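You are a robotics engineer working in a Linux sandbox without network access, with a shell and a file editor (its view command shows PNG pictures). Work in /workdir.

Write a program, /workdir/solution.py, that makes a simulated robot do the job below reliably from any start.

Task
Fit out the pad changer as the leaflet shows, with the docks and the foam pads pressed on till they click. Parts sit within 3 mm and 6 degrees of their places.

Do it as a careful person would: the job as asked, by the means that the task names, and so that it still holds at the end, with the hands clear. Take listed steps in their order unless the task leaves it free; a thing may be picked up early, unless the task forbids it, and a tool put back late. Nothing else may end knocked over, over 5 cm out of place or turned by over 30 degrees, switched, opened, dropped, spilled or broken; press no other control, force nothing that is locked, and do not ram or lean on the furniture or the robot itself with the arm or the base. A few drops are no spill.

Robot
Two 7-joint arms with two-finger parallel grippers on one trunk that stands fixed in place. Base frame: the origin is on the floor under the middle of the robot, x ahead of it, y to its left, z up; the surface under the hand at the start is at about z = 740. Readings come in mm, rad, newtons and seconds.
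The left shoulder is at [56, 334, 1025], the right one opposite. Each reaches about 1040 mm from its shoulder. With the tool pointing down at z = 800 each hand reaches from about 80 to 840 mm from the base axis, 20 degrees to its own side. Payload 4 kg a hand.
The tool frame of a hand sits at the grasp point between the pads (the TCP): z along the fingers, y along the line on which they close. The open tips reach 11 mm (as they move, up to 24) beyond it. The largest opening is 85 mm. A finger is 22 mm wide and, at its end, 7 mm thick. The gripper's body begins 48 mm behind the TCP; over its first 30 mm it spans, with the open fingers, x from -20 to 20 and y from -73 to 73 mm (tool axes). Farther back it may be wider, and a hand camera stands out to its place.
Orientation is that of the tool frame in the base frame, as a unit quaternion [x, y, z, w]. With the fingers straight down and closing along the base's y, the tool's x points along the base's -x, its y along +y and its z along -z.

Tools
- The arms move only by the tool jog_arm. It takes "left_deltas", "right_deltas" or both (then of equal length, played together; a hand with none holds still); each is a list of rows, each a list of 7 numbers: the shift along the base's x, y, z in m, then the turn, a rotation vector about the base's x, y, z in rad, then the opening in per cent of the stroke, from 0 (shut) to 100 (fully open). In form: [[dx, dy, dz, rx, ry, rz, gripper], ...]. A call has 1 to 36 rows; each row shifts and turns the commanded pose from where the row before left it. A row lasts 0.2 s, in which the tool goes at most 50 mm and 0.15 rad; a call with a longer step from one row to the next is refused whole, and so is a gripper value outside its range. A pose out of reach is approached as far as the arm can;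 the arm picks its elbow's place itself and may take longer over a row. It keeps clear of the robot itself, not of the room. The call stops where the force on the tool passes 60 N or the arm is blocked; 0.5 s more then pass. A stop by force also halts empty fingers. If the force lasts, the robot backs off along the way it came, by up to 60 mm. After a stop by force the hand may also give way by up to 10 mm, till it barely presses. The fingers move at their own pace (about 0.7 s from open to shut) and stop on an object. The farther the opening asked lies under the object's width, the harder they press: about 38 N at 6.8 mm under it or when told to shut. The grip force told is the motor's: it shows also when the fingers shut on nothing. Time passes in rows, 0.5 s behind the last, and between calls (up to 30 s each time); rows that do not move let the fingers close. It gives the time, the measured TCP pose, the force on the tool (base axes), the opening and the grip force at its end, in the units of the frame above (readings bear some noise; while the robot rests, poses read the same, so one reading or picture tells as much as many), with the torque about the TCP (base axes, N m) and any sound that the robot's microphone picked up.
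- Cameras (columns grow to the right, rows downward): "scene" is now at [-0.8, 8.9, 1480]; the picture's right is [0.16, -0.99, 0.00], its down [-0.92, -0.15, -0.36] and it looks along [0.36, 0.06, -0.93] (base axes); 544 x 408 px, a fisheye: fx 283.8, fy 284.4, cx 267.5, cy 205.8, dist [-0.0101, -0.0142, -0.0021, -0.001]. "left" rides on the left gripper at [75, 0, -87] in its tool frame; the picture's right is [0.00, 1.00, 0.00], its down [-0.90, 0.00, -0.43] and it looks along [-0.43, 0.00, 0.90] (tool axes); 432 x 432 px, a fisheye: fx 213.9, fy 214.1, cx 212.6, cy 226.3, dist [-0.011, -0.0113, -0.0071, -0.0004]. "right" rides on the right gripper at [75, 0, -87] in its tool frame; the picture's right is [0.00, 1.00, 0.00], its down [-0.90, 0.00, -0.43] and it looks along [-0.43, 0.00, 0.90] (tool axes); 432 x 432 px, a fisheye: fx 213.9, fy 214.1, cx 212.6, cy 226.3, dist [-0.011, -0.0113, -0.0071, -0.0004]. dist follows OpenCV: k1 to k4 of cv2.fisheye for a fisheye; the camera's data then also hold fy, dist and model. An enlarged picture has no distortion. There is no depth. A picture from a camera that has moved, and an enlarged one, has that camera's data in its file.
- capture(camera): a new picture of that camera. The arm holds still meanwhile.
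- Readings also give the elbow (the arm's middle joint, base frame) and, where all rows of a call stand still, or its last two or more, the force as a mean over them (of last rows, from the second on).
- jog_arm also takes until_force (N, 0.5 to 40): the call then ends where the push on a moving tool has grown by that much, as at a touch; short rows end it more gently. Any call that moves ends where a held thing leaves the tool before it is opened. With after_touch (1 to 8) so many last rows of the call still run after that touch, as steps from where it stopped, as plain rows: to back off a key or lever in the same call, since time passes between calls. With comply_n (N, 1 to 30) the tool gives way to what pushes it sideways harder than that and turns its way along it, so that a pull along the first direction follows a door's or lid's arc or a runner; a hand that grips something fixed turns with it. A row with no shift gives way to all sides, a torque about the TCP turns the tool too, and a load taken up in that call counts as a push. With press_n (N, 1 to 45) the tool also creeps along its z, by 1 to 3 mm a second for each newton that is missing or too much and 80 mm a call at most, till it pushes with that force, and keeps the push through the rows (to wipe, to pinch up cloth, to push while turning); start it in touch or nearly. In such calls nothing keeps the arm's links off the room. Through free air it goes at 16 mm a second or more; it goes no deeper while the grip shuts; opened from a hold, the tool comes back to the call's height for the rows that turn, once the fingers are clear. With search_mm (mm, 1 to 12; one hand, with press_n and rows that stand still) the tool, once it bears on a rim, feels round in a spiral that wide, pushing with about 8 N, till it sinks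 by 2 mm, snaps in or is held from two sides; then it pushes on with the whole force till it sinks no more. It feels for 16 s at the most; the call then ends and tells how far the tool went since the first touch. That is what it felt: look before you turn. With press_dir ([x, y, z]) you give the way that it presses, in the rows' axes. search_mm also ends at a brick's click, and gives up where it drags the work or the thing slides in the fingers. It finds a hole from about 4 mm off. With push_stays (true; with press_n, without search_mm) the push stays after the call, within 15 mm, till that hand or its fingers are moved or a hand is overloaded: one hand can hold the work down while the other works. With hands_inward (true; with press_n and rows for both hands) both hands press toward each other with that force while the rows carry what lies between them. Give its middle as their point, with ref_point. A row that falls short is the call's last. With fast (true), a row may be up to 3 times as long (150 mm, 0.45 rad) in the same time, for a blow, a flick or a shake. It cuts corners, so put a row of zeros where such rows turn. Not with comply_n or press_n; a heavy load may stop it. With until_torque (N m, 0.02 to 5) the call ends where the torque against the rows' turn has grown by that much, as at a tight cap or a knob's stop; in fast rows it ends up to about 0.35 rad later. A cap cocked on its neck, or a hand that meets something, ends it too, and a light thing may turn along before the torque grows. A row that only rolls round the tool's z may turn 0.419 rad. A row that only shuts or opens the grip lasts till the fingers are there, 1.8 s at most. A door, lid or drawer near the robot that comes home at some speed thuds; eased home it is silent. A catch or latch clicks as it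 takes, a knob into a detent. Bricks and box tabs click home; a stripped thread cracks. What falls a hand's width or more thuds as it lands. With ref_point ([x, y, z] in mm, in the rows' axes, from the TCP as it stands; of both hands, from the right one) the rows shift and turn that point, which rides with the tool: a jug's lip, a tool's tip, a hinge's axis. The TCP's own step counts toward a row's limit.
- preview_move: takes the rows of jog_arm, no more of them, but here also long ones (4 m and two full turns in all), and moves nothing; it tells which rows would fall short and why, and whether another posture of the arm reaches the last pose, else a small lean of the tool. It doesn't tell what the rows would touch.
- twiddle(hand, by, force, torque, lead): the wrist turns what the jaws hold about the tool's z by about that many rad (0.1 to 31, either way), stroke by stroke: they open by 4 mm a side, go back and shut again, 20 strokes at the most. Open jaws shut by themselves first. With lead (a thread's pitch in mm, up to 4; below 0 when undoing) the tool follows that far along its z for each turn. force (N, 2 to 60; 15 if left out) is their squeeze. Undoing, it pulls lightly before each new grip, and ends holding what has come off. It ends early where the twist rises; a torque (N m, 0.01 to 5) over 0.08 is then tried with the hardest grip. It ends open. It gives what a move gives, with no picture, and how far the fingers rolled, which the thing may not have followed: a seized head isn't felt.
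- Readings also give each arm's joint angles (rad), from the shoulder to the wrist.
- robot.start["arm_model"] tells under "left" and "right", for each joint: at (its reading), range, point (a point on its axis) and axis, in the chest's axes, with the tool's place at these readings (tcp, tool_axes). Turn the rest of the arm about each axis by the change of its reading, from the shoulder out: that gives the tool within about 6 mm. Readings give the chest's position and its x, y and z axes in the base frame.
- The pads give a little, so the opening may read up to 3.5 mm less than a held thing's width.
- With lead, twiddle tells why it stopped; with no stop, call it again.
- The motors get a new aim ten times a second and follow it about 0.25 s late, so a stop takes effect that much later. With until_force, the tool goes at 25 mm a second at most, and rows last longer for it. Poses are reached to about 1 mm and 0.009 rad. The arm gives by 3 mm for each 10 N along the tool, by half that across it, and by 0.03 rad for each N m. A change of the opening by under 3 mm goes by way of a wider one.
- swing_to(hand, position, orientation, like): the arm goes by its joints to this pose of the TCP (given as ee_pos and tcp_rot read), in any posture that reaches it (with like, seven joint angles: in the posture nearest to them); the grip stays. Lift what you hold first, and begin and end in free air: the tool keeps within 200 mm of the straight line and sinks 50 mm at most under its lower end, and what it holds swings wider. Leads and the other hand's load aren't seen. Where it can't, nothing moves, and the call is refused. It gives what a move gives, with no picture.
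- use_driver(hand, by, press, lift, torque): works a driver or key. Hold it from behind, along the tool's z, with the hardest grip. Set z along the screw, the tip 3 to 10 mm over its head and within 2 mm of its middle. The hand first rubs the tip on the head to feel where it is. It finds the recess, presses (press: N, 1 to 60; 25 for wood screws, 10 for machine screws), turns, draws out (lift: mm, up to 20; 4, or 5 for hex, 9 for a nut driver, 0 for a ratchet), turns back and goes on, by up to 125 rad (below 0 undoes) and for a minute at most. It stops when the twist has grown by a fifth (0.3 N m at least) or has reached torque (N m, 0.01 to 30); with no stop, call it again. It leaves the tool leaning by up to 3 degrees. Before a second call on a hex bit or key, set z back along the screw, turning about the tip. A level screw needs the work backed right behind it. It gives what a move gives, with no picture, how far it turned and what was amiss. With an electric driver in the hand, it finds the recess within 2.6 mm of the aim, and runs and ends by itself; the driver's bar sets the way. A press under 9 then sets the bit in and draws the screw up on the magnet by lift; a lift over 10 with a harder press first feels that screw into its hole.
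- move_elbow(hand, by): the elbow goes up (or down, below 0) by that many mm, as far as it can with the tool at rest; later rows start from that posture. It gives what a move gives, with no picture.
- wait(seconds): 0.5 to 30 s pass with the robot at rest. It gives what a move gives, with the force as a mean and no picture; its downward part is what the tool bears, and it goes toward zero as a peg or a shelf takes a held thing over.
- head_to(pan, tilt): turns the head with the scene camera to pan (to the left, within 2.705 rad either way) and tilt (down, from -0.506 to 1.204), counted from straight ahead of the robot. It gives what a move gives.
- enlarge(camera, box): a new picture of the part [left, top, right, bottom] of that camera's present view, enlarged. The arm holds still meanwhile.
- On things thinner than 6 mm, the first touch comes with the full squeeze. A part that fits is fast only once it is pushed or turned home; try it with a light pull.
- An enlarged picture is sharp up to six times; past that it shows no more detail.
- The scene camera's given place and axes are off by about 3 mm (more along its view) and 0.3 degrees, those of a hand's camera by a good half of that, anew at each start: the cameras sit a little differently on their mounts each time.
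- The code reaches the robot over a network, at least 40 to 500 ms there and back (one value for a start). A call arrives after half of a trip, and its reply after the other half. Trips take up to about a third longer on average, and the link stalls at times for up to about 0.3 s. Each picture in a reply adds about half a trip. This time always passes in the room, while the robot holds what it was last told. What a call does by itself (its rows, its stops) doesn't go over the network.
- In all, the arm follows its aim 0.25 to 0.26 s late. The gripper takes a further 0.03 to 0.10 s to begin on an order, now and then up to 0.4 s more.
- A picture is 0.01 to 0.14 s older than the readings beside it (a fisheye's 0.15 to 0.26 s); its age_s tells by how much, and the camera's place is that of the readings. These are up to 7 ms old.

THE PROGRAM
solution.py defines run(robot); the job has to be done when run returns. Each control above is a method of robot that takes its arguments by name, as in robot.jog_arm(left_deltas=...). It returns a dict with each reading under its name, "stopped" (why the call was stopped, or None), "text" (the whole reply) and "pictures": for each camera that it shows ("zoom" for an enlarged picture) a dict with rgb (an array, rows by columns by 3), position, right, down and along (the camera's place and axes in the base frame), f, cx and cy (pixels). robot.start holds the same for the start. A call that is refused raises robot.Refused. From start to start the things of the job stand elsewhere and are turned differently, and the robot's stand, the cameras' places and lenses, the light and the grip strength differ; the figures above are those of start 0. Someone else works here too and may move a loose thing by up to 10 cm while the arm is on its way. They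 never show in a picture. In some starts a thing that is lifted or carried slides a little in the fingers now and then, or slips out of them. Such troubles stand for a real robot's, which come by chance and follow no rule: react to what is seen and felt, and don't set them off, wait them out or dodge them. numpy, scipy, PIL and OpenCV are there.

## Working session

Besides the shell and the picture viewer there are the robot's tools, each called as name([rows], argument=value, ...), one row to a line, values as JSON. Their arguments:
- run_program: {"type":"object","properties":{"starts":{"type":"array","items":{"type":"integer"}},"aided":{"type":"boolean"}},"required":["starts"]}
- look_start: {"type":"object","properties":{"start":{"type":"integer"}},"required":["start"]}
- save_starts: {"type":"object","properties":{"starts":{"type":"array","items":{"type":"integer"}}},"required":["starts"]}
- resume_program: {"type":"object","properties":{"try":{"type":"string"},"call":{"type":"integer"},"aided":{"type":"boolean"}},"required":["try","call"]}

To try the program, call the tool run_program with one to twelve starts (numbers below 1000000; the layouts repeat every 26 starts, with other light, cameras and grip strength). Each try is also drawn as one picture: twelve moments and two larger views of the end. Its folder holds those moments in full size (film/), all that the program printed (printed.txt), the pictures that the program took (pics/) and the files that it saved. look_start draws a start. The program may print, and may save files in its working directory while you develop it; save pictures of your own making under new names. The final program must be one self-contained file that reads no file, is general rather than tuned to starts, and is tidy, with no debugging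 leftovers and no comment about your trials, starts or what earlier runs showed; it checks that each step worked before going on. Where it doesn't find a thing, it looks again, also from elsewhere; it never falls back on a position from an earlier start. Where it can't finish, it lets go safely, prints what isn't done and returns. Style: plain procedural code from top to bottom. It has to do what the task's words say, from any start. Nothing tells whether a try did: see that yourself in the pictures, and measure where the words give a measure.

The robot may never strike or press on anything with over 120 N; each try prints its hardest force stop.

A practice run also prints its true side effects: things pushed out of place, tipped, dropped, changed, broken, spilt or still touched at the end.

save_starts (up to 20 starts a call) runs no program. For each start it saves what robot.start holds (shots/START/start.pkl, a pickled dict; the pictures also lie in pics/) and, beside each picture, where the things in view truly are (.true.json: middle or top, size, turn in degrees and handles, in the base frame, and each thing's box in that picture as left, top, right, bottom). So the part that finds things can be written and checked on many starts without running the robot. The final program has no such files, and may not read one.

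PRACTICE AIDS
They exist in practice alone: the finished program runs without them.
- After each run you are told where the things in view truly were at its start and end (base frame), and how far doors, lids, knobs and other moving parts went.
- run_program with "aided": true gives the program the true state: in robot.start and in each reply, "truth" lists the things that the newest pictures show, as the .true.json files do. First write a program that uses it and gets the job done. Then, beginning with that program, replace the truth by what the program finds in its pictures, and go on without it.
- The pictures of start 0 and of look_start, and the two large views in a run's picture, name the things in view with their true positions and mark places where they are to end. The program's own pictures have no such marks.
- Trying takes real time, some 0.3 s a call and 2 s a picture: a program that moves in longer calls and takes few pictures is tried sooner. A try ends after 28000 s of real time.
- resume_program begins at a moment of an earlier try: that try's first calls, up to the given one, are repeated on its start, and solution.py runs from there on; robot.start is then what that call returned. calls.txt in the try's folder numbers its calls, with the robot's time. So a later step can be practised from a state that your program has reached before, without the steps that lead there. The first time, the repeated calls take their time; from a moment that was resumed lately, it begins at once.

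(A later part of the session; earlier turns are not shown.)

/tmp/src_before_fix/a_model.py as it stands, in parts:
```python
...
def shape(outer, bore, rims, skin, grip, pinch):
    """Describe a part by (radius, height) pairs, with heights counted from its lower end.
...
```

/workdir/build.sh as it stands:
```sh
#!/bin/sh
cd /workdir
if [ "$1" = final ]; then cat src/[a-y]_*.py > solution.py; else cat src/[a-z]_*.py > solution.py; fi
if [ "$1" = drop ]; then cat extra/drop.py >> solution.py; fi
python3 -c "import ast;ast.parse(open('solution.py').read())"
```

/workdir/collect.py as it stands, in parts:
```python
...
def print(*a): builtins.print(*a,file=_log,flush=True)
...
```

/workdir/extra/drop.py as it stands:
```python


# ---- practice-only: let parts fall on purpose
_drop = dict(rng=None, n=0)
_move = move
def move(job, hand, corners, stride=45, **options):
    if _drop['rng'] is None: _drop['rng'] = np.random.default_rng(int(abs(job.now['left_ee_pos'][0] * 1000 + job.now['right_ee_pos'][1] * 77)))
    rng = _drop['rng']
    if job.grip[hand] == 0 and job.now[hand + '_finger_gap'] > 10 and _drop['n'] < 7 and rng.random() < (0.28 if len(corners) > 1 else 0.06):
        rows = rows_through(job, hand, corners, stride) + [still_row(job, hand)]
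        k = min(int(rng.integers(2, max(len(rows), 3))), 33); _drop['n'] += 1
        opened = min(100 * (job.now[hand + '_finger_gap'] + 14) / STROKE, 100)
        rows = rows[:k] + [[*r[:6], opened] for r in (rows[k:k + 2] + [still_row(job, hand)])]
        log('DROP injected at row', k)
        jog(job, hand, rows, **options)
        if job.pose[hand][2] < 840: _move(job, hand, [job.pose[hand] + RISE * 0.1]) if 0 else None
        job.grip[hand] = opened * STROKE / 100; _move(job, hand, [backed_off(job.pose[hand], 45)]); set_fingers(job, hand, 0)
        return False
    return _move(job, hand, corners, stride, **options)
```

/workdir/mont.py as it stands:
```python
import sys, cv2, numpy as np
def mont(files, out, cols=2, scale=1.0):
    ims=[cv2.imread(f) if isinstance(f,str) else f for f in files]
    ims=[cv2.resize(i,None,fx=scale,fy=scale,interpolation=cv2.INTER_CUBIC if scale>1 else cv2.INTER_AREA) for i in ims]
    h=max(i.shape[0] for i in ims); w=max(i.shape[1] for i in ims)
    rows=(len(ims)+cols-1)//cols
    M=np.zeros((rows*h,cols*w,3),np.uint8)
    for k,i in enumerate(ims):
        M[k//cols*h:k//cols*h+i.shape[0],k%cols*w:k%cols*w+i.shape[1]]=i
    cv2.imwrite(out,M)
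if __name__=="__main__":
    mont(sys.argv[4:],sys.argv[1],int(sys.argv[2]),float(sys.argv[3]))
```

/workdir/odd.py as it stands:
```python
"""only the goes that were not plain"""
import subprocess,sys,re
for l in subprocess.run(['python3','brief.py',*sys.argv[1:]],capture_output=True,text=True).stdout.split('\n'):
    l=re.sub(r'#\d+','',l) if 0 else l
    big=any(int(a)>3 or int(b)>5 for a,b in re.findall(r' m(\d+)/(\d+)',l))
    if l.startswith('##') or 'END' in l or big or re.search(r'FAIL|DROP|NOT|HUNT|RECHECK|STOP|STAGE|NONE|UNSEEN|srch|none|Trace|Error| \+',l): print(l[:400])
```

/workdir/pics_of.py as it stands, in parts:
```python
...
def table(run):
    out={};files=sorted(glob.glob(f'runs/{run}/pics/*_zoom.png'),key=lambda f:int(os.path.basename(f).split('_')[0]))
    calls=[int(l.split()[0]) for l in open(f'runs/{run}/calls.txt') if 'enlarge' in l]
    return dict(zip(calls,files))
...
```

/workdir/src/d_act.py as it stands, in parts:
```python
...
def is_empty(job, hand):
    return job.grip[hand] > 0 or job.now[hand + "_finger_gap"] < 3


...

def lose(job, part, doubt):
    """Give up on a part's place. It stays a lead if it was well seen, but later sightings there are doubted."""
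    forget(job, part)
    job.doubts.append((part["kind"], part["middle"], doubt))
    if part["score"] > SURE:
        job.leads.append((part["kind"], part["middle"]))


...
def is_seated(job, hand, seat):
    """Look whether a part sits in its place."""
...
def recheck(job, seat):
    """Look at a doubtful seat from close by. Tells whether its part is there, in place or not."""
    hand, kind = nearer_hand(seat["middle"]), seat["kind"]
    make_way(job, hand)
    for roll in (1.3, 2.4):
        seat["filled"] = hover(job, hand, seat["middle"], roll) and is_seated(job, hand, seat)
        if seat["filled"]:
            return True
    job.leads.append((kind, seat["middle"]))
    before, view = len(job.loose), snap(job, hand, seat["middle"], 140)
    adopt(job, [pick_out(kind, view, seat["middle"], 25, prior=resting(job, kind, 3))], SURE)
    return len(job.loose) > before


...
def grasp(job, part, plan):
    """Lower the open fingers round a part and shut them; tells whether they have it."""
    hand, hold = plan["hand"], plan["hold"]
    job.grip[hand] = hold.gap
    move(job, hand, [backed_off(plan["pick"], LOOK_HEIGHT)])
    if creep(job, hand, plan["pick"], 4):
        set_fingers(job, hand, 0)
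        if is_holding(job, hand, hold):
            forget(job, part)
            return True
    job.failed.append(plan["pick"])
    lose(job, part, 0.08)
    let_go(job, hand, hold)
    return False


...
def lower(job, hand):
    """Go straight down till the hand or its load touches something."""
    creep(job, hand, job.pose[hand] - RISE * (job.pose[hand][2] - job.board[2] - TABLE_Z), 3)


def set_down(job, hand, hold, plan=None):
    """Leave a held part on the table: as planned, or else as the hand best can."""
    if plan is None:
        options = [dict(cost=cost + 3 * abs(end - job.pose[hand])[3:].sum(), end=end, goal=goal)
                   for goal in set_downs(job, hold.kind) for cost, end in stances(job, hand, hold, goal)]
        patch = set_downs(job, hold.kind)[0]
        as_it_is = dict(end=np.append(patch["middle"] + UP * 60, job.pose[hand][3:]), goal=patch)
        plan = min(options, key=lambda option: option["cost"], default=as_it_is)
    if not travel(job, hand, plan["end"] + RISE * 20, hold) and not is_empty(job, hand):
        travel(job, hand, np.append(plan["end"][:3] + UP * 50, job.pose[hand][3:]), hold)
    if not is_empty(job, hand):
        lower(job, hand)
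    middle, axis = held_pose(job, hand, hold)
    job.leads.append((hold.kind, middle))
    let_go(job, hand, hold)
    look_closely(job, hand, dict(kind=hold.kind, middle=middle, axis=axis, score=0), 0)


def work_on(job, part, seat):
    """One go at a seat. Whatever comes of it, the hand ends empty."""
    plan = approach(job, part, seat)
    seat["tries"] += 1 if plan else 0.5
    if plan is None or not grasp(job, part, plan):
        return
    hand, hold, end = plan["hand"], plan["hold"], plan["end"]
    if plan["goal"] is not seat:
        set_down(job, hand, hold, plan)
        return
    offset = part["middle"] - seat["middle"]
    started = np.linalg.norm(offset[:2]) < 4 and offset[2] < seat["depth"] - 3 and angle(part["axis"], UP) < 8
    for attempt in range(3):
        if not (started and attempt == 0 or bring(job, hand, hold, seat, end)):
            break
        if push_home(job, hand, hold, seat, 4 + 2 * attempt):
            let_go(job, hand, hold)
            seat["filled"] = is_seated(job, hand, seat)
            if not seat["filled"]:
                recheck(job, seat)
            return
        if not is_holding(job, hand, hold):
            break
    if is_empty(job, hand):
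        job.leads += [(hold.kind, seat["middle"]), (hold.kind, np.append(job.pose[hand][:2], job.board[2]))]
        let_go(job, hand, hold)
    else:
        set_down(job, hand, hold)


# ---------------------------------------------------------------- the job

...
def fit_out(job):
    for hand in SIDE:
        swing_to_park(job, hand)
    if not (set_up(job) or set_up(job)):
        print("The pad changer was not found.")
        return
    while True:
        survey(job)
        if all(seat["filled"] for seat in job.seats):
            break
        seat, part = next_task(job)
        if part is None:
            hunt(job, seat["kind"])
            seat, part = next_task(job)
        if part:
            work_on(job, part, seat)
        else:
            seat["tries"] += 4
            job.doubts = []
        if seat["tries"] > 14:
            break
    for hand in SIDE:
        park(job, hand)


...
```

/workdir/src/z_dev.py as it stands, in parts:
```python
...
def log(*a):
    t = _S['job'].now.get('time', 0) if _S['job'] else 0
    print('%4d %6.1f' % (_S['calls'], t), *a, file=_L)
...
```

run_program(starts=[53,55,56,58], aided=true)

```text
start 53: the program ran to its end; ended at 1440 s after 596 calls; force stops 0; side effects: none; picture: runs/020_start53/film.png
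truly, at the start (base frame, mm): large backing plate middle [478.0, 17.0, 761.0], turned 55.0 degrees; small backing plate middle [517.0, -169.0, 771.0], turned -87.0 degrees; large backing plate middle [494.0, 157.0, 761.0], turned -65.0 degrees; small backing plate middle [527.0, -246.0, 771.0], turned 8.0 degrees; short dock middle [737.0, 92.0, 765.0], turned 28.0 degrees; blue spot pad middle [784.0, -307.0, 756.0], turned 135.0 degrees; tall dock middle [646.0, 189.0, 776.0], turned -45.0 degrees; purple spot pad middle [581.0, -315.0, 760.0], turned -168.0 degrees; short dock middle [609.0, 280.0, 765.0], turned -105.0 degrees; green spot pad middle [664.0, -387.0, 760.0], turned 61.0 degrees; tall dock middle [761.0, 375.0, 754.0], turned 180.0 degrees; red spot pad middle [773.0, -399.0, 757.0], turned 18.0 degrees; pad changer base middle [590.0, -45.0, 759.0], turned -90.0 degrees; pad changer kit board middle [635.0, -45.0, 756.0], turned -90.0 degrees; pad changer leaflet middle [901.0, -30.0, 873.0], turned -92.0 degrees
truly, at the end (base frame, mm): large backing plate middle [598.0, 54.0, 787.0], turned 3.0 degrees; small backing plate middle [598.0, -12.0, 809.0], turned -87.0 degrees; large backing plate middle [598.0, -78.0, 787.0], turned -117.0 degrees; small backing plate middle [598.0, -143.0, 809.0], turned 9.0 degrees; short dock middle [598.0, 54.0, 771.0], turned 60.0 degrees; blue spot pad middle [598.0, 54.0, 810.0], turned 111.0 degrees; tall dock middle [598.0, -12.0, 782.0], turned -46.0 degrees; purple spot pad middle [598.0, -12.0, 832.0], turned -168.0 degrees; short dock middle [598.0, -78.0, 771.0], turned 82.0 degrees; green spot pad middle [598.0, -78.0, 810.0], turned 77.0 degrees; tall dock middle [598.0, -144.0, 782.0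], turned 148.0 degrees; red spot pad middle [598.0, -143.0, 832.0], turned 88.0 degrees
The pad changer is fitted out.

start 55: the program ran to its end; ended at 1319 s after 496 calls; force stops 0; side effects: none; picture: runs/020_start55/film.png
truly, at the start (base frame, mm): large backing plate middle [674.0, -72.0, 771.0], turned 21.0 degrees; small backing plate middle [682.0, -189.0, 771.0], turned -179.0 degrees; large backing plate middle [588.0, 304.0, 761.0], turned -121.0 degrees; small backing plate middle [517.0, 118.0, 771.0], turned 98.0 degrees; short dock middle [627.0, 117.0, 765.0], turned -105.0 degrees; blue spot pad middle [703.0, -509.0, 755.0], turned -147.0 degrees; tall dock middle [477.0, 45.0, 766.0], turned -128.0 degrees; purple spot pad middle [747.0, -288.0, 760.0], turned -92.0 degrees; short dock middle [723.0, 109.0, 765.0], turned -167.0 degrees; green spot pad middle [486.0, -294.0, 756.0], turned -113.0 degrees; tall dock middle [792.0, 209.0, 754.0], turned 104.0 degrees; red spot pad middle [771.0, -141.0, 758.0], turned 169.0 degrees; pad changer base middle [590.0, -95.0, 759.0], turned -90.0 degrees; pad changer kit board middle [635.0, -95.0, 756.0], turned -90.0 degrees
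truly, at the end (base frame, mm): large backing plate middle [598.0, -127.0, 787.0], turned 50.0 degrees; small backing plate middle [598.0, -194.0, 809.0], turned -180.0 degrees; large backing plate middle [598.0, 4.0, 787.0], turned -120.0 degrees; small backing plate middle [598.0, -61.0, 809.0], turned 95.0 degrees; short dock middle [598.0, 4.0, 771.0], turned -105.0 degrees; blue spot pad middle [598.0, 4.0, 810.0], turned -121.0 degrees; tall dock middle [598.0, -62.0, 782.0], turned -160.0 degrees; purple spot pad middle [598.0, -61.0, 832.0], turned -31.0 degrees; short dock middle [598.0, -128.0, 771.0], turned -167.0 degrees; green spot pad middle [598.0, -127.0, 810.0], turned -135.0 degrees; tall dock middle [598.0, -194.0, 782.0], turned -108.0 degrees; red spot pad middle [598.0, -194.0, 832.0], turned 109.0 degrees
The pad changer is fitted out.

start 56: the program ran to its end; ended at 936 s after 472 calls; force stops 0; side effects: none; picture: runs/020_start56/film.png
truly, at the start (base frame, mm): large backing plate middle [685.0, 216.0, 771.0], turned 123.0 degrees; small backing plate middle [562.0, -90.0, 771.0], turned -85.0 degrees; large backing plate middle [547.0, 48.0, 761.0], turned 147.0 degrees; small backing plate middle [562.0, -299.0, 771.0], turned 30.0 degrees; short dock middle [596.0, 269.0, 765.0], turned -179.0 degrees; blue spot pad middle [794.0, -252.0, 760.0], turned -16.0 degrees; tall dock middle [722.0, 343.0, 776.0], turned 75.0 degrees; purple spot pad middle [642.0, -432.0, 760.0], turned -119.0 degrees; short dock middle [776.0, 172.0, 765.0], turned -29.0 degrees; green spot pad middle [662.0, -300.0, 760.0], turned -124.0 degrees; tall dock middle [684.0, 146.0, 776.0], turned 86.0 degrees; red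 spot pad middle [789.0, -148.0, 760.0], turned 40.0 degrees; pad changer base middle [640.0, -45.0, 759.0], turned -90.0 degrees; pad changer kit board middle [685.0, -45.0, 756.0], turned -90.0 degrees
truly, at the end (base frame, mm): large backing plate middle [648.0, 55.0, 787.0], turned 124.0 degrees; small backing plate middle [648.0, -12.0, 809.0], turned -80.0 degrees; large backing plate middle [648.0, -78.0, 787.0], turned 131.0 degrees; small backing plate middle [648.0, -143.0, 809.0], turned 30.0 degrees; short dock middle [648.0, 54.0, 771.0], turned -169.0 degrees; blue spot pad middle [648.0, 55.0, 810.0], turned 15.0 degrees; tall dock middle [648.0, -12.0, 782.0], turned 78.0 degrees; purple spot pad middle [648.0, -12.0, 832.0], turned -120.0 degrees; short dock middle [648.0, -78.0, 771.0], turned -123.0 degrees; green spot pad middle [648.0, -78.0, 810.0], turned -125.0 degrees; tall dock middle [648.0, -144.0, 782.0], turned 82.0 degrees; red spot pad middle [648.0, -143.0, 832.0], turned 70.0 degrees
The pad changer is fitted out.

start 58: the program ran to its end; ended at 951 s after 452 calls; force stops 0; side effects: none; picture: runs/020_start58/film.png
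truly, at the start (base frame, mm): large backing plate middle [641.0, 253.0, 771.0], turned -39.0 degrees; small backing plate middle [678.0, 3.0, 768.0], turned -40.0 degrees; large backing plate middle [729.0, 328.0, 761.0], turned -147.0 degrees; small backing plate middle [783.0, -350.0, 761.0], turned -7.0 degrees; short dock middle [473.0, 283.0, 754.0], turned 86.0 degrees; blue spot pad middle [648.0, -362.0, 760.0], turned 36.0 degrees; tall dock middle [483.0, 52.0, 766.0], turned -113.0 degrees; purple spot pad middle [614.0, -501.0, 755.0], turned -121.0 degrees; short dock middle [559.0, 159.0, 765.0], turned 143.0 degrees; green spot pad middle [523.0, -454.0, 760.0], turned 143.0 degrees; tall dock middle [678.0, 129.0, 776.0], turned 46.0 degrees; red spot pad middle [770.0, -482.0, 758.0], turned 113.0 degrees; pad changer base middle [590.0, -95.0, 759.0], turned -90.0 degrees; pad changer kit board middle [635.0, -95.0, 756.0], turned -90.0 degrees
truly, at the end (base frame, mm): large backing plate middle [598.0, -128.0, 787.0], turned -34.0 degrees; small backing plate middle [598.0, -62.0, 809.0], turned -113.0 degrees; large backing plate middle [598.0, 4.0, 787.0], turned -161.0 degrees; small backing plate middle [598.0, -194.0, 809.0], turned 22.0 degrees; short dock middle [598.0, 4.0, 771.0], turned 3.0 degrees; blue spot pad middle [598.0, 4.0, 810.0], turned 37.0 degrees; tall dock middle [598.0, -194.0, 782.0], turned -109.0 degrees; purple spot pad middle [598.0, -62.0, 832.0], turned -104.0 degrees; short dock middle [598.0, -128.0, 771.0], turned 161.0 degrees; green spot pad middle [598.0, -128.0, 810.0], turned 139.0 degrees; tall dock middle [598.0, -62.0, 782.0], turned 46.0 degrees; red spot pad middle [598.0, -194.0, 832.0],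 turned -165.0 degrees
The pad changer is fitted out.
```

```bash
cd /workdir; python3 odd.py 020_start53 020_start55 020_start56 020_start58 | sed 's/ err \[[^]]*\]* *T*[0-9]*//g; s/(none) //g' | cut -c1-260
```

```text
## 020_start53
39 short dock t1 h0/0.0: L5.0/0 (t0 .80#1) L2.0/0 G DROP BRINGFAIL (t5 .65#2) |0+12 +short dock [600. 164.1 765.6] t5 s0.65
60 short dock t5 h0/1.0: L4.2/0 (t5 .75#3) L2.3/0 G DROP BRINGFAIL (t87 .66#4) |0+12 +short dock [636.5 153.4 763.6] t87 s0.66
81 short dock t87 h0/2.0: L21.3/-108*STAGE (t87 .71#5) L19.4/-108*STAGE G setdown DROP NOTTHERE (t87 .67#6) |0+12 +short dock [628.1 149.8 763.7] t87 s0.67
103 short dock t87 h0/3.0: L18.5/-108*STAGE (t88 .70#7) L17.4/-108*STAGE G setdown (t89 .73#8) |0+12 +short dock [ 405.3 -105.9 752.9] t89 s0.73
148 short dock t29 h0/4.0: L6.2/0 (t2 .60#12) L7.1/-24 G (t2 .69#13) m3/2 DROP BRINGFAIL (t0 .69#14) (t88 .33#15) (t0 .69#16) (t1 .72#17) |1+11 +short dock [600. 54.9 769.3] t1 s0.72
193 tall dock t75 h1/0.0: L9.6/-59 (t87 .83#20) L14.3/72 (t90 .71#21) L17.2/84*STAGE GRASPFAIL |2+10 +tall dock [769.3 432.1 753.5] t90 s0.55
214 tall dock t90 h1/1.0: L15.5/-108*STAGE (t88 .80#22) L13.6/-108*STAGE G setdown (t88 .70#23) |2+10 +tall dock [ 404.4 -104.6 753.7] t88 s0.70
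288 large plate t0 h0/0.0: L3.1/0 (t0 .89#30) L1.2/0 G (t0 .84#31) m2/0 DROP BRINGFAIL (t89 .70#32) (t89 .70#33) |4+8 +large plate [610.8 40.8 792. ] t89 s0.70
313 large plate t89 h0/1.0: L15.5/84*STAGE (t90 .80#34) L16.6/84*STAGE G setdown (t50 .86#35) |4+8 +large plate [ 402.8 -106.4 756.4] t50 s0.86
334 large plate t0 h0/2.0: L3.1/0 (t1 .89#36) L1.2/0 G DROP BRINGFAIL (t20 .87#37) (t20 .87#38) (t51 .74#39) (t20 .87#40) (t20 .87#41) |4+8 +large plate [595.8 59.6 797.2] t20 s0.87
378 large plate t50 h2/0.0: L4.7/24 (t51 .96#45) L2.8/24 G DROP BRINGFAIL (t0 .82#46) (t0 .82#47) (t0 .82#48) |5+7 +large plate [ 352.7 -174.1 760.3] t160 s0.79
399 large plate t160 h2/1.0: x L19.5/119*STAGE (t163 .62#49) L19.2/119*STAGE G setdown (t51 .76#50) |5+7 +large plate [401.6 -17.8 756.7] t51 s0.76
596 1436.1 END cpu 674
## 020_start55
88 tall dock t89 h1/0.0: L16.9/108*STAGE (t91 .69#7) L15.0/108*STAGE G setdown DROP NOTTHERE |2+10 +tall dock [613.7 93.6 763.8] t88 s0.65
110 tall dock t88 h1/1.0: L14.5/72 (t90 .84#8) L15.6/72 G DROP BRINGFAIL |2+10 +tall dock [683.6 155.7 763.7] t88 s0.69
131 tall dock t88 h1/2.0: L23.4/84*STAGE (t90 .88#9) L21.2/84*STAGE G setdown DROP NOTTHERE (t88 .64#10) |2+10 +tall dock [601.2 68.3 770.3] t88 s0.64
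153 tall dock t88 h1/3.0: L16.8/108*STAGE (t91 .89#11) L16.6/108*STAGE (t91 .91#12) L15.0/108*STAGE G setdown (t90 .88#13) |2+10 +tall dock [391.4 -54.6 754.9] t90 s0.88
200 tall dock t0 h1/4.0: R2.4/0 (t0 .74#17) R0.5/0 GRASPFAIL |3+9 +tall dock [464.3 104.2 765.9] t0 s0.67
289 small plate t1 h1/0.0: R3.6/0 (t1 .85#27) R1.7/0 G DROP BRINGFAIL (t1 .84#28) |6+6 +small plate [517.5 117.3 770.9] t1 s0.84
310 small plate t1 h1/1.0: R3.6/0 (t1 .86#29) R1.7/0 G DROP BRINGFAIL (t1 .84#30) (t1 .85#31) |6+6 +small plate [517. 119.1 770.8] t1 s0.85
378 blue pad t13 h0/0.0: R5.6/-24 (t14 .79#38) R3.8/-24 G (t1 .55#39) m5/2 srch Pc seat(t2 .83#40) OK |9+3
402 green pad t11 h2/0.0: R5.0/0 (t11 .78#41) R4.6/0 G (t2 .70#42) m1/3 DROP BRINGFAIL (t1 .76#43) (t1 .76#44) |9+3 +green pad [ 598.5 -127.6 810.1] t1 s0.76
425 green pad t1 h2/1.0: R4.4/0 (t1 .82#45) R1.1/0 G DROP Pc seat(t0 .82#46) OK |10+2
496 1312.9 END cpu 656
## 020_start56
62 short dock t1 h2/0.0: L6.6/12 (t0 .76#4) L4.9/12 G DROP BRINGFAIL (t122 .35#5) |1+11 +short dock [696.5 122.3 765.3] t178 s0.64
83 short dock t178 h2/1.0: L33.1/-132*STAGE (t178 .58#6) L30.5/-132*STAGE G setdown DROP NOTTHERE (t122 .33#7) |1+11 +short dock [419.4 -76.4 754. ] t90 s0.59
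107 short dock t90 h2/2.0: L11.6/59 (t90 .73#8) L9.7/59 G DROP BRINGFAIL (t0 .66#9) (t48 .34#10) (t0 .66#11) (t0 .66#12) |1+11 +short dock [650.2 -77.8 770.2] t1 s0.66
150 tall dock t0 h1/0.0: L2.8/12 (t0 .83#15) L0.9/12 G (t0 .69#16) m1/0 DROP BRINGFAIL (t1 .67#17) (t2 .70#18) |2+10 +tall dock [649.8 -11.9 782.6] t1 s0.67
219 large plate t0 h0/0.0: L3.4/12 (t0 .93#24) L1.5/12 G (t0 .84#25) m1/0 DROP BRINGFAIL (t0 .79#26) (t0 .78#27) |4+8 +large plate [650.9 54.1 784.9] t0 s0.79
289 small plate t0 h1/0.0: R4.9/12 (t0 .91#33) R3.0/12 G DROP BRINGFAIL (t14 .77#34) |6+6 +small plate [653.9 -16.2 815.3] t14 s0.77
310 small plate t14 h1/1.0: R5.5/0 (t13 .90#35) R4.2/0 G DROP BRINGFAIL (t2 .76#36) (t2 .76#37) (t2 .76#38) (t2 .76#39) |6+6 +small plate [653.7 -11.9 804.5] t2 s0.76
472  935.0 END cpu 443
## 020_start58
63 short dock t0 h2/0.0: R5.2/12 (t0 .76#4) R3.3/12 G DROP BRINGFAIL (t0 .70#5) (t1 .69#6) |1+11 +short dock [ 600. -127.8 770.6] t0 s0.70
127 tall dock t0 h3/0.0: R2.4/0 (t0 .75#12) R0.6/0 G (t0 .67#13) m1/0 DROP BRINGFAIL (t1 .71#14) (t1 .71#15) |3+9 +tall dock [ 600.4 -194.2 781.2] t1 s0.71
197 large plate t0 h2/0.0: L3.8/12 (t0 .89#21) L1.8/12 G DROP BRINGFAIL (t1 .81#22) |5+7 +large plate [643.4 255.4 770. ] t0 s0.82
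243 small plate t89 h1/0.0: R19.0/-72*STAGE (t91 .66#26) L19.1/108*STAGE (t90 .71#27) L17.3/108*STAGE G setdown DROP NOTTHERE |6+6 +small plate [690.9 2.7 763.7] t62 s0.74
269 small plate t62 h1/1.0: L15.5/84*STAGE (t61 .81#28) L13.5/84*STAGE G setdown (t62 .80#29) |6+6 +small plate [405.7 -3.4 753.2] t62 s0.80
314 small plate t1 h3/0.0: R5.7/24 (t2 .89#33) R3.8/24 G (t0 .82#34) m2/0 srch P seat(t0 .92#35) OK |8+4
361 green pad t1 h2/0.0: R3.0/0 (t2 .83#39) R1.8/0 G DROP BRINGFAIL |9+3 +green pad [ 551.6 -337.6 760.3] t2 s0.74
405 purple pad t20 h1/0.0: R5.3/-24 (t20 .82#43) R4.5/-24 G (t0 .65#44) m5/1 Pc seat(t3 .85#45) OK |11+1
452  949.1 END cpu 495
```

```bash
cd /workdir; sed -i 's/    if not (set_up(job) or set_up(job)):/    if not any(set_up(job) for _ in range(2)):/' src/d_act.py; ./build.sh final; awk 'length>120' solution.py; python3 -m pyflakes solution.py 2>&1 | head; wc solution.py; md5sum solution.py
```

```text
python3.13: No module named pyflakes
 1464  9590 71331 solution.py
5f87273637e91b4a4c70fc0059c83ccf  solution.py
```

run_program(starts=[13,14,15,16,17,18])

```text
start 13: the program ran to its end; ended at 734 s after 394 calls; force stops 0; side effects: none; picture: runs/021_start13/film.png
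truly, at the start (base frame, mm): large backing plate middle [695.0, 152.0, 771.0], turned -32.0 degrees; small backing plate middle [755.0, -52.0, 771.0], turned 38.0 degrees; large backing plate middle [487.0, 392.0, 761.0], turned -119.0 degrees; small backing plate middle [493.0, -12.0, 761.0], turned -4.0 degrees; short dock middle [717.0, 44.0, 765.0], turned -178.0 degrees; blue spot pad middle [768.0, -355.0, 756.0], turned -131.0 degrees; tall dock middle [798.0, 350.0, 766.0], turned -127.0 degrees; purple spot pad middle [637.0, -269.0, 760.0], turned -16.0 degrees; short dock middle [689.0, 483.0, 755.0], turned -48.0 degrees; green spot pad middle [640.0, -358.0, 755.0], turned -144.0 degrees; tall dock middle [556.0, 441.0, 776.0], turned 155.0 degrees; red spot pad middle [537.0, -311.0, 760.0], turned -54.0 degrees; pad changer base middle [590.0, 55.0, 759.0], turned -90.0 degrees; pad changer kit board middle [635.0, 55.0, 756.0], turned -90.0 degrees
truly, at the end (base frame, mm): large backing plate middle [598.0, 22.0, 787.0], turned -114.0 degrees; small backing plate middle [598.0, -44.0, 809.0], turned 135.0 degrees; large backing plate middle [598.0, 154.0, 787.0], turned -120.0 degrees; small backing plate middle [598.0, 88.0, 809.0], turned -3.0 degrees; short dock middle [598.0, 22.0, 771.0], turned -163.0 degrees; blue spot pad middle [598.0, 154.0, 810.0], turned 25.0 degrees; tall dock middle [598.0, -44.0, 782.0], turned -172.0 degrees; purple spot pad middle [598.0, 88.0, 832.0], turned -15.0 degrees; short dock middle [598.0, 154.0, 771.0], turned -45.0 degrees; green spot pad middle [598.0, 22.0, 810.0], turned -97.0 degrees; tall dock middle [598.0, 88.0, 782.0], turned 155.0 degrees; red spot pad middle [598.0, -44.0, 832.0],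 turned -56.0 degrees
The pad changer is fitted out.

start 14: the program ran to its end; ended at 574 s after 324 calls; force stops 0; side effects: none; picture: runs/021_start14/film.png
truly, at the start (base frame, mm): large backing plate middle [723.0, -107.0, 771.0], turned 93.0 degrees; small backing plate middle [786.0, -357.0, 754.0], turned -130.0 degrees; large backing plate middle [608.0, 206.0, 771.0], turned 155.0 degrees; small backing plate middle [506.0, 46.0, 771.0], turned -52.0 degrees; short dock middle [491.0, 189.0, 755.0], turned -25.0 degrees; blue spot pad middle [687.0, -306.0, 760.0], turned -46.0 degrees; tall dock middle [633.0, 70.0, 776.0], turned -178.0 degrees; purple spot pad middle [497.0, -35.0, 757.0], turned 122.0 degrees; short dock middle [731.0, 106.0, 765.0], turned 80.0 degrees; green spot pad middle [507.0, -188.0, 760.0], turned -88.0 degrees; tall dock middle [456.0, 122.0, 754.0], turned -95.0 degrees; red spot pad middle [488.0, -315.0, 755.0], turned 13.0 degrees; pad changer base middle [590.0, -95.0, 759.0], turned -90.0 degrees; pad changer kit board middle [635.0, -95.0, 756.0], turned -90.0 degrees
truly, at the end (base frame, mm): large backing plate middle [598.0, -128.0, 787.0], turned 108.0 degrees; small backing plate middle [598.0, -194.0, 809.0], turned -48.0 degrees; large backing plate middle [598.0, 4.0, 787.0], turned 155.0 degrees; small backing plate middle [598.0, -62.0, 809.0], turned -52.0 degrees; short dock middle [598.0, 4.0, 771.0], turned -22.0 degrees; blue spot pad middle [598.0, 4.0, 810.0], turned -45.0 degrees; tall dock middle [598.0, -194.0, 782.0], turned -162.0 degrees; purple spot pad middle [598.0, -62.0, 832.0], turned 65.0 degrees; short dock middle [598.0, -128.0, 771.0],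 turned 80.0 degrees; green spot pad middle [598.0, -128.0, 810.0], turned -30.0 degrees; tall dock middle [598.0, -62.0, 782.0], turned -154.0 degrees; red spot pad middle [598.0, -194.0, 832.0], turned 90.0 degrees
The pad changer is fitted out.

start 15: the program ran to its end; ended at 571 s after 334 calls; force stops 0; side effects: none; picture: runs/021_start15/film.png
truly, at the start (base frame, mm): large backing plate middle [726.0, -139.0, 771.0], turned 121.0 degrees; small backing plate middle [568.0, -146.0, 771.0], turned -106.0 degrees; large backing plate middle [522.0, 375.0, 771.0], turned -85.0 degrees; small backing plate middle [710.0, 15.0, 773.0], turned -90.0 degrees; short dock middle [482.0, 280.0, 755.0], turned -156.0 degrees; blue spot pad middle [606.0, -360.0, 755.0], turned 61.0 degrees; tall dock middle [740.0, 264.0, 776.0], turned 82.0 degrees; purple spot pad middle [773.0, 54.0, 757.0], turned 172.0 degrees; short dock middle [734.0, 460.0, 755.0], turned -164.0 degrees; green spot pad middle [490.0, -224.0, 756.0], turned 97.0 degrees; tall dock middle [694.0, 213.0, 776.0], turned 81.0 degrees; red spot pad middle [706.0, -378.0, 750.0], turned -26.0 degrees; pad changer base middle [590.0, 55.0, 759.0], turned -90.0 degrees; pad changer kit board middle [635.0, 55.0, 756.0], turned -90.0 degrees; pad changer leaflet middle [905.0, 55.0, 873.0], turned -90.0 degrees
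truly, at the end (base frame, mm): large backing plate middle [598.0, 22.0, 787.0], turned 151.0 degrees; small backing plate middle [598.0, -44.0, 809.0], turned -106.0 degrees; large backing plate middle [598.0, 155.0, 787.0], turned -85.0 degrees; small backing plate middle [598.0, 89.0, 809.0], turned -151.0 degrees; short dock middle [598.0, 22.0, 771.0], turned -157.0 degrees; blue spot pad middle [598.0, 155.0, 810.0], turned -102.0 degrees; tall dock middle [598.0, 88.0, 782.0], turned 67.0 degrees; purple spot pad middle [598.0, 89.0, 832.0], turned 69.0 degrees; short dock middle [598.0, 154.0, 771.0], turned 166.0 degrees; green spot pad middle [598.0, 22.0, 810.0], turned 115.0 degrees; tall dock middle [598.0, -44.0, 782.0], turned 81.0 degrees; red spot pad middle [598.0, -44.0, 832.0], turned 5.0 degrees
The pad changer is fitted out.

start 16: the program ran to its end; ended at 587 s after 333 calls; force stops 0; side effects: none; picture: runs/021_start16/film.png
truly, at the start (base frame, mm): large backing plate middle [735.0, -1.0, 767.0], turned 167.0 degrees; small backing plate middle [685.0, -406.0, 754.0], turned -172.0 degrees; large backing plate middle [488.0, 104.0, 761.0], turned 130.0 degrees; small backing plate middle [677.0, -94.0, 771.0], turned -83.0 degrees; short dock middle [729.0, 215.0, 765.0], turned 145.0 degrees; blue spot pad middle [794.0, -342.0, 750.0], turned 162.0 degrees; tall dock middle [489.0, 364.0, 766.0], turned 86.0 degrees; purple spot pad middle [359.0, -159.0, 750.0], turned -19.0 degrees; short dock middle [553.0, 310.0, 765.0], turned 170.0 degrees; green spot pad middle [588.0, -377.0, 760.0], turned -73.0 degrees; tall dock middle [607.0, 266.0, 776.0], turned 101.0 degrees; red spot pad middle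 [724.0, -169.0, 760.0], turned -124.0 degrees; pad changer base middle [590.0, 5.0, 759.0], turned -90.0 degrees; pad changer kit board middle [635.0, 5.0, 756.0], turned -90.0 degrees
truly, at the end (base frame, mm): large backing plate middle [598.0, -28.0, 787.0], turned 26.0 degrees; small backing plate middle [598.0, -94.0, 809.0], turned -126.0 degrees; large backing plate middle [598.0, 104.0, 787.0], turned 130.0 degrees; small backing plate middle [598.0, 38.0, 809.0], turned -67.0 degrees; short dock middle [598.0, -28.0, 771.0], turned 145.0 degrees; blue spot pad middle [598.0, 104.0, 810.0], turned -152.0 degrees; tall dock middle [598.0, 38.0, 782.0], turned 86.0 degrees; purple spot pad middle [598.0, 38.0, 832.0], turned -17.0 degrees; short dock middle [598.0, 104.0, 771.0], turned 169.0 degrees; green spot pad middle [598.0, -28.0, 810.0], turned -74.0 degrees; tall dock middle [598.0, -94.0, 782.0], turned 105.0 degrees; red spot pad middle [598.0, -94.0, 832.0], turned -108.0 degrees
The pad changer is fitted out.

start 17: the program ran to its end; ended at 710 s after 359 calls; force stops 0; side effects: none; picture: runs/021_start17/film.png
truly, at the start (base frame, mm): large backing plate middle [731.0, 125.0, 771.0], turned -70.0 degrees; small backing plate middle [795.0, 231.0, 771.0], turned 96.0 degrees; large backing plate middle [751.0, 480.0, 761.0], turned 45.0 degrees; small backing plate middle [735.0, -111.0, 771.0], turned 32.0 degrees; short dock middle [486.0, 171.0, 755.0], turned -162.0 degrees; blue spot pad middle [810.0, -267.0, 760.0], turned 135.0 degrees; tall dock middle [721.0, 341.0, 776.0], turned -13.0 degrees; purple spot pad middle [558.0, -255.0, 760.0], turned 149.0 degrees; short dock middle [534.0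, 380.0, 755.0], turned 16.0 degrees; green spot pad middle [670.0, -319.0, 760.0], turned -87.0 degrees; tall dock middle [635.0, 331.0, 776.0], turned 36.0 degrees; red spot pad middle [548.0, -108.0, 758.0], turned -45.0 degrees; pad changer base middle [640.0, 55.0, 759.0], turned -90.0 degrees; pad changer kit board middle [685.0, 55.0, 756.0], turned -90.0 degrees
truly, at the end (base frame, mm): large backing plate middle [648.0, 22.0, 787.0], turned -85.0 degrees; small backing plate middle [648.0, 88.0, 809.0], turned 50.0 degrees; large backing plate middle [648.0, 155.0, 787.0], turned -15.0 degrees; small backing plate middle [648.0, -43.0, 809.0], turned 49.0 degrees; short dock middle [648.0, 22.0, 771.0], turned 12.0 degrees; blue spot pad middle [648.0, 155.0, 810.0], turned 165.0 degrees; tall dock middle [648.0, 88.0, 782.0], turned -14.0 degrees; purple spot pad middle [648.0, 88.0, 832.0], turned 135.0 degrees; short dock middle [648.0, 154.0, 771.0], turned 15.0 degrees; green spot pad middle [648.0, 22.0, 810.0], turned -89.0 degrees; tall dock middle [648.0, -44.0, 782.0], turned 36.0 degrees; red spot pad middle [648.0, -43.0, 832.0], turned -153.0 degrees
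The pad changer is fitted out.

start 18: the program ran to its end; ended at 840 s after 395 calls; force stops 0; side effects: none; picture: runs/021_start18/film.png
truly, at the start (base frame, mm): large backing plate middle [532.0, 68.0, 761.0], turned -164.0 degrees; small backing plate middle [531.0, -31.0, 761.0], turned -26.0 degrees; large backing plate middle [542.0, 296.0, 761.0], turned 157.0 degrees; small backing plate middle [725.0, -87.0, 771.0], turned -136.0 degrees; short dock middle [781.0, 171.0, 765.0], turned 24.0 degrees; blue spot pad middle [713.0, -414.0, 750.0], turned -56.0 degrees; tall dock middle [506.0, 365.0, 754.0], turned -94.0 degrees; purple spot pad middle [796.0, -163.0, 760.0], turned -85.0 degrees; short dock middle [681.0, 193.0, 765.0], turned 133.0 degrees; green spot pad middle [605.0, -310.0, 760.0], turned 123.0 degrees; tall dock middle [662.0, 443.0, 754.0], turned 168.0 degrees; red spot pad middle [750.0, -271.0, 760.0], turned 71.0 degrees; pad changer base middle [640.0, 5.0, 759.0], turned -90.0 degrees; pad changer kit board middle [685.0, 5.0, 756.0], turned -90.0 degrees
truly, at the end (base frame, mm): large backing plate middle [648.0, -27.0, 787.0], turned -164.0 degrees; small backing plate middle [648.0, 38.0, 809.0], turned -45.0 degrees; large backing plate middle [648.0, 104.0, 787.0], turned 157.0 degrees; small backing plate middle [649.0, -93.0, 809.0], turned -76.0 degrees; short dock middle [648.0, -28.0, 771.0], turned 23.0 degrees; blue spot pad middle [648.0, 104.0, 810.0], turned 89.0 degrees; tall dock middle [648.0, 38.0, 782.0], turned 34.0 degrees; purple spot pad middle [648.0, 38.0, 832.0], turned -86.0 degrees; short dock middle [648.0, 104.0, 771.0], turned 133.0 degrees; green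 spot pad middle [648.0, -27.0, 810.0], turned 152.0 degrees; tall dock middle [648.0, -94.0, 782.0], turned -176.0 degrees; red spot pad middle [649.0, -93.0, 832.0], turned 70.0 degrees
The pad changer is fitted out.
```

```bash
cd /workdir; cat > endview.py <<'EOF'
import sys,glob,os,cv2,numpy as np
from mont import mont
ims=[]
for run in sys.argv[1:]:
    Z=sorted(glob.glob(f'runs/{run}/pics/*_zoom.png'),key=lambda f:int(os.path.basename(f).split('_')[0]))
    leaf=cv2.imread(Z[1]);h,w=leaf.shape[:2];leaf=cv2.resize(leaf[int(h*.2):int(h*.85),int(w*.1):int(w*.9)],(420,340),interpolation=cv2.INTER_CUBIC)
    cv2.putText(leaf,run,(3,15),0,.5,(0,0,255),1)
    a,b=cv2.imread(Z[-6]),cv2.imread(Z[-7])
    end=cv2.resize(np.hstack([a,b])[:int(a.shape[0]*.5)],(420,105),interpolation=cv2.INTER_AREA)
    ims.append(np.vstack([leaf,end]))
mont(ims,'v/m.png',4 if len(ims)>6 else 3,1)
EOF
python3 endview.py 021_start13 021_start14 021_start15 021_start16 021_start17 021_start18; grep -c "thud" runs/021_*/calls.txt; tail -3 runs/021_start13/calls.txt | cut -c1-200
```

```text
runs/021_start13/calls.txt:0
runs/021_start14/calls.txt:0
runs/021_start15/calls.txt:0
runs/021_start16/calls.txt:0
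runs/021_start17/calls.txt:0
runs/021_start18/calls.txt:0
392 733.8 s enlarge
393 734.0 s enlarge
394 734.2 s enlarge
```

View /workdir/v/m.png

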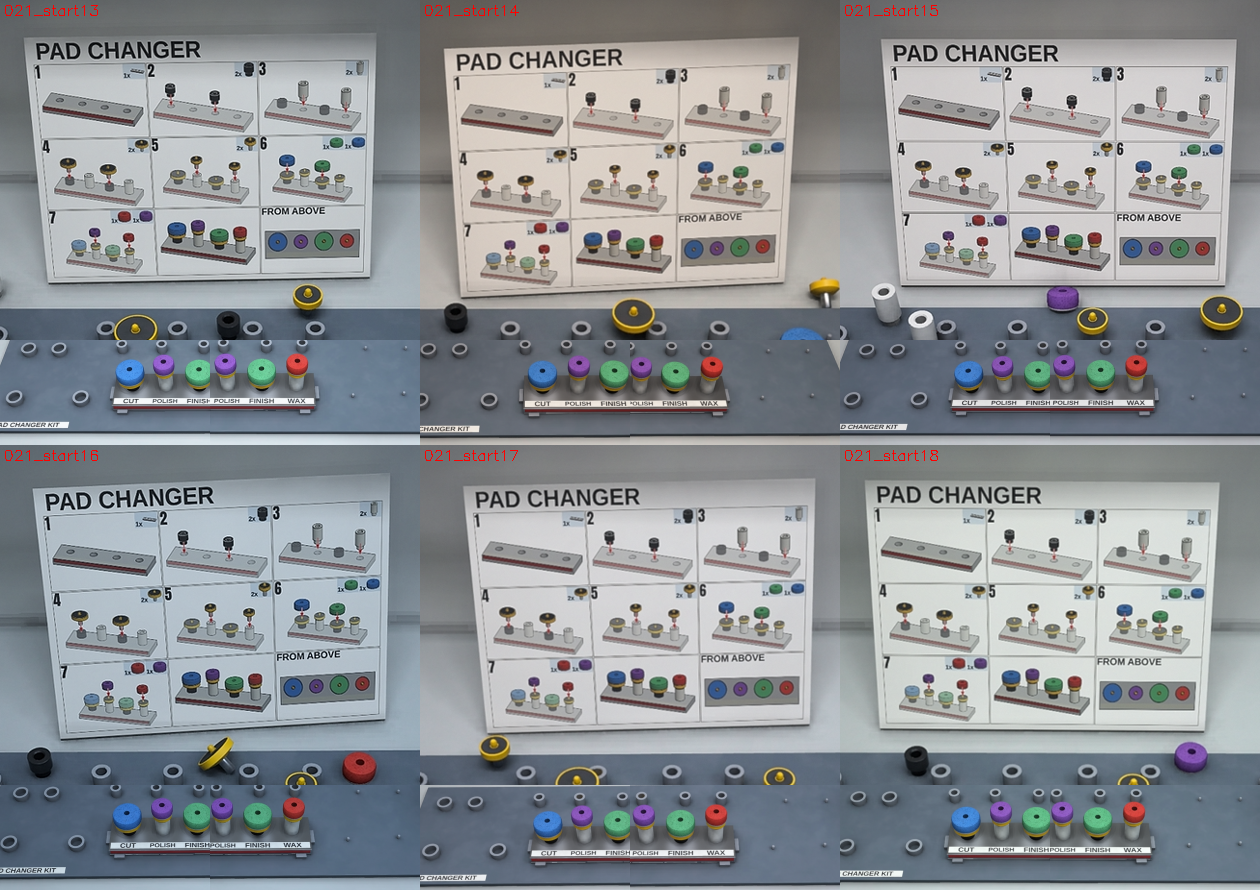

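```bash
cd /workdir; cat > /tmp/t6.py <<'EOF'
import glob,re,collections
C=collections.Counter();F=collections.defaultdict(list)
for f in sorted(glob.glob('runs/01[4-9]*/log.txt')+glob.glob('runs/020*/log.txt')):
    L=open(f).read().split('\n');kind=None
    for i,l in enumerate(L):
        m=re.search(r'======== (\w+ \w+)',l)
        if m: kind=m.group(1)
        if 'push_home <' in l and 'plate' not in kind:
            ok='(True' in l or '(np.True_' in l;click="'click', True" in l
            C[kind.split()[1],ok,click]+=1
            if ok and not click: print(f,kind,*[x[:170] for x in L[i-4:i+1]],sep='\n   ')
            if click:
                k=i-1
                while 'bring <' not in L[k] and 'grasp <' not in L[k] and 'push_home' not in L[k]:
                    if 'snap' in L[k]: F[kind.split()[1]].append(re.search(r'\{.*\}',L[k]).group(0) if '{' in L[k] else 'plain')
                    k-=1
print(C);print({k:collections.Counter(v) for k,v in F.items()})
EOF
python3 /tmp/t6.py
```

```text
Counter({('dock', True, True): 87, ('pad', True, True): 80, ('dock', False, False): 1})
{'dock': Counter({"{'until_force': 6}": 71, "{'press_n': 12}": 15, "{'until_force': 15}": 1}), 'pad': Counter({"{'until_force': 6}": 73, "{'until_force': 15}": 3, "{'press_n': 12}": 3, "{'until_force': 30}": 1})}
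```

```bash
cd /workdir; cp solution.py /tmp/solution_v1.py; python3 - <<'EOF'
p='src/d_act.py'
s=open(p).read()
def rep(a,b):
    global s
    assert s.count(a)==1,a
    s=s.replace(a,b)
rep('''    lose(job, part, doubt)
    return False
''','''    print(f"The {kind} is not where it was expected; looking for it.")
    lose(job, part, doubt)
    return False
''')
rep('''    job.failed.append(plan["pick"])
    lose(job, part, 0.08)
''','''    print(f"The fingers missed the {hold.kind}; looking again.")
    job.failed.append(plan["pick"])
    lose(job, part, 0.08)
''')
rep('''    if not is_empty(job, hand):
        lower(job, hand)
    middle, axis''','''    if is_empty(job, hand):
        print(f"The {hold.kind} slipped out of the fingers.")
    else:
        lower(job, hand)
    middle, axis''')
rep('''            seat["filled"] = is_seated(job, hand, seat)
            if not seat["filled"]:
                recheck(job, seat)
            return
''','''            seat["filled"] = is_seated(job, hand, seat)
            if not seat["filled"]:
                recheck(job, seat)
            elif seat["clicks"] and not job.clicked:
                print(f"The {hold.kind} is pressed home, but no click was heard.")
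            return
''')
rep('''    if is_empty(job, hand):
        job.leads += [''','''    if is_empty(job, hand):
        print(f"The {hold.kind} slipped out of the fingers.")
        job.leads += [''')
rep('''    else:
        set_down(job, hand, hold)

''','''    else:
        print(f"The {hold.kind} would not go in; setting it down for a new grip.")
        set_down(job, hand, hold)

''')
rep('''    job.leads.append((kind, seat["middle"]))
    before''','''    print(f"The {kind} at hole {seat['hole'] + 1} does not sit right.")
    job.leads.append((kind, seat["middle"]))
    before''')
open(p,'w').write(s)
EOF
./build.sh final; awk 'length>120' solution.py; diff /tmp/solution_v1.py solution.py | grep -c '^[<>]'; md5sum solution.py
```

```text
11
27e366a6dd01f02132fd39efea2b33fd  solution.py
```

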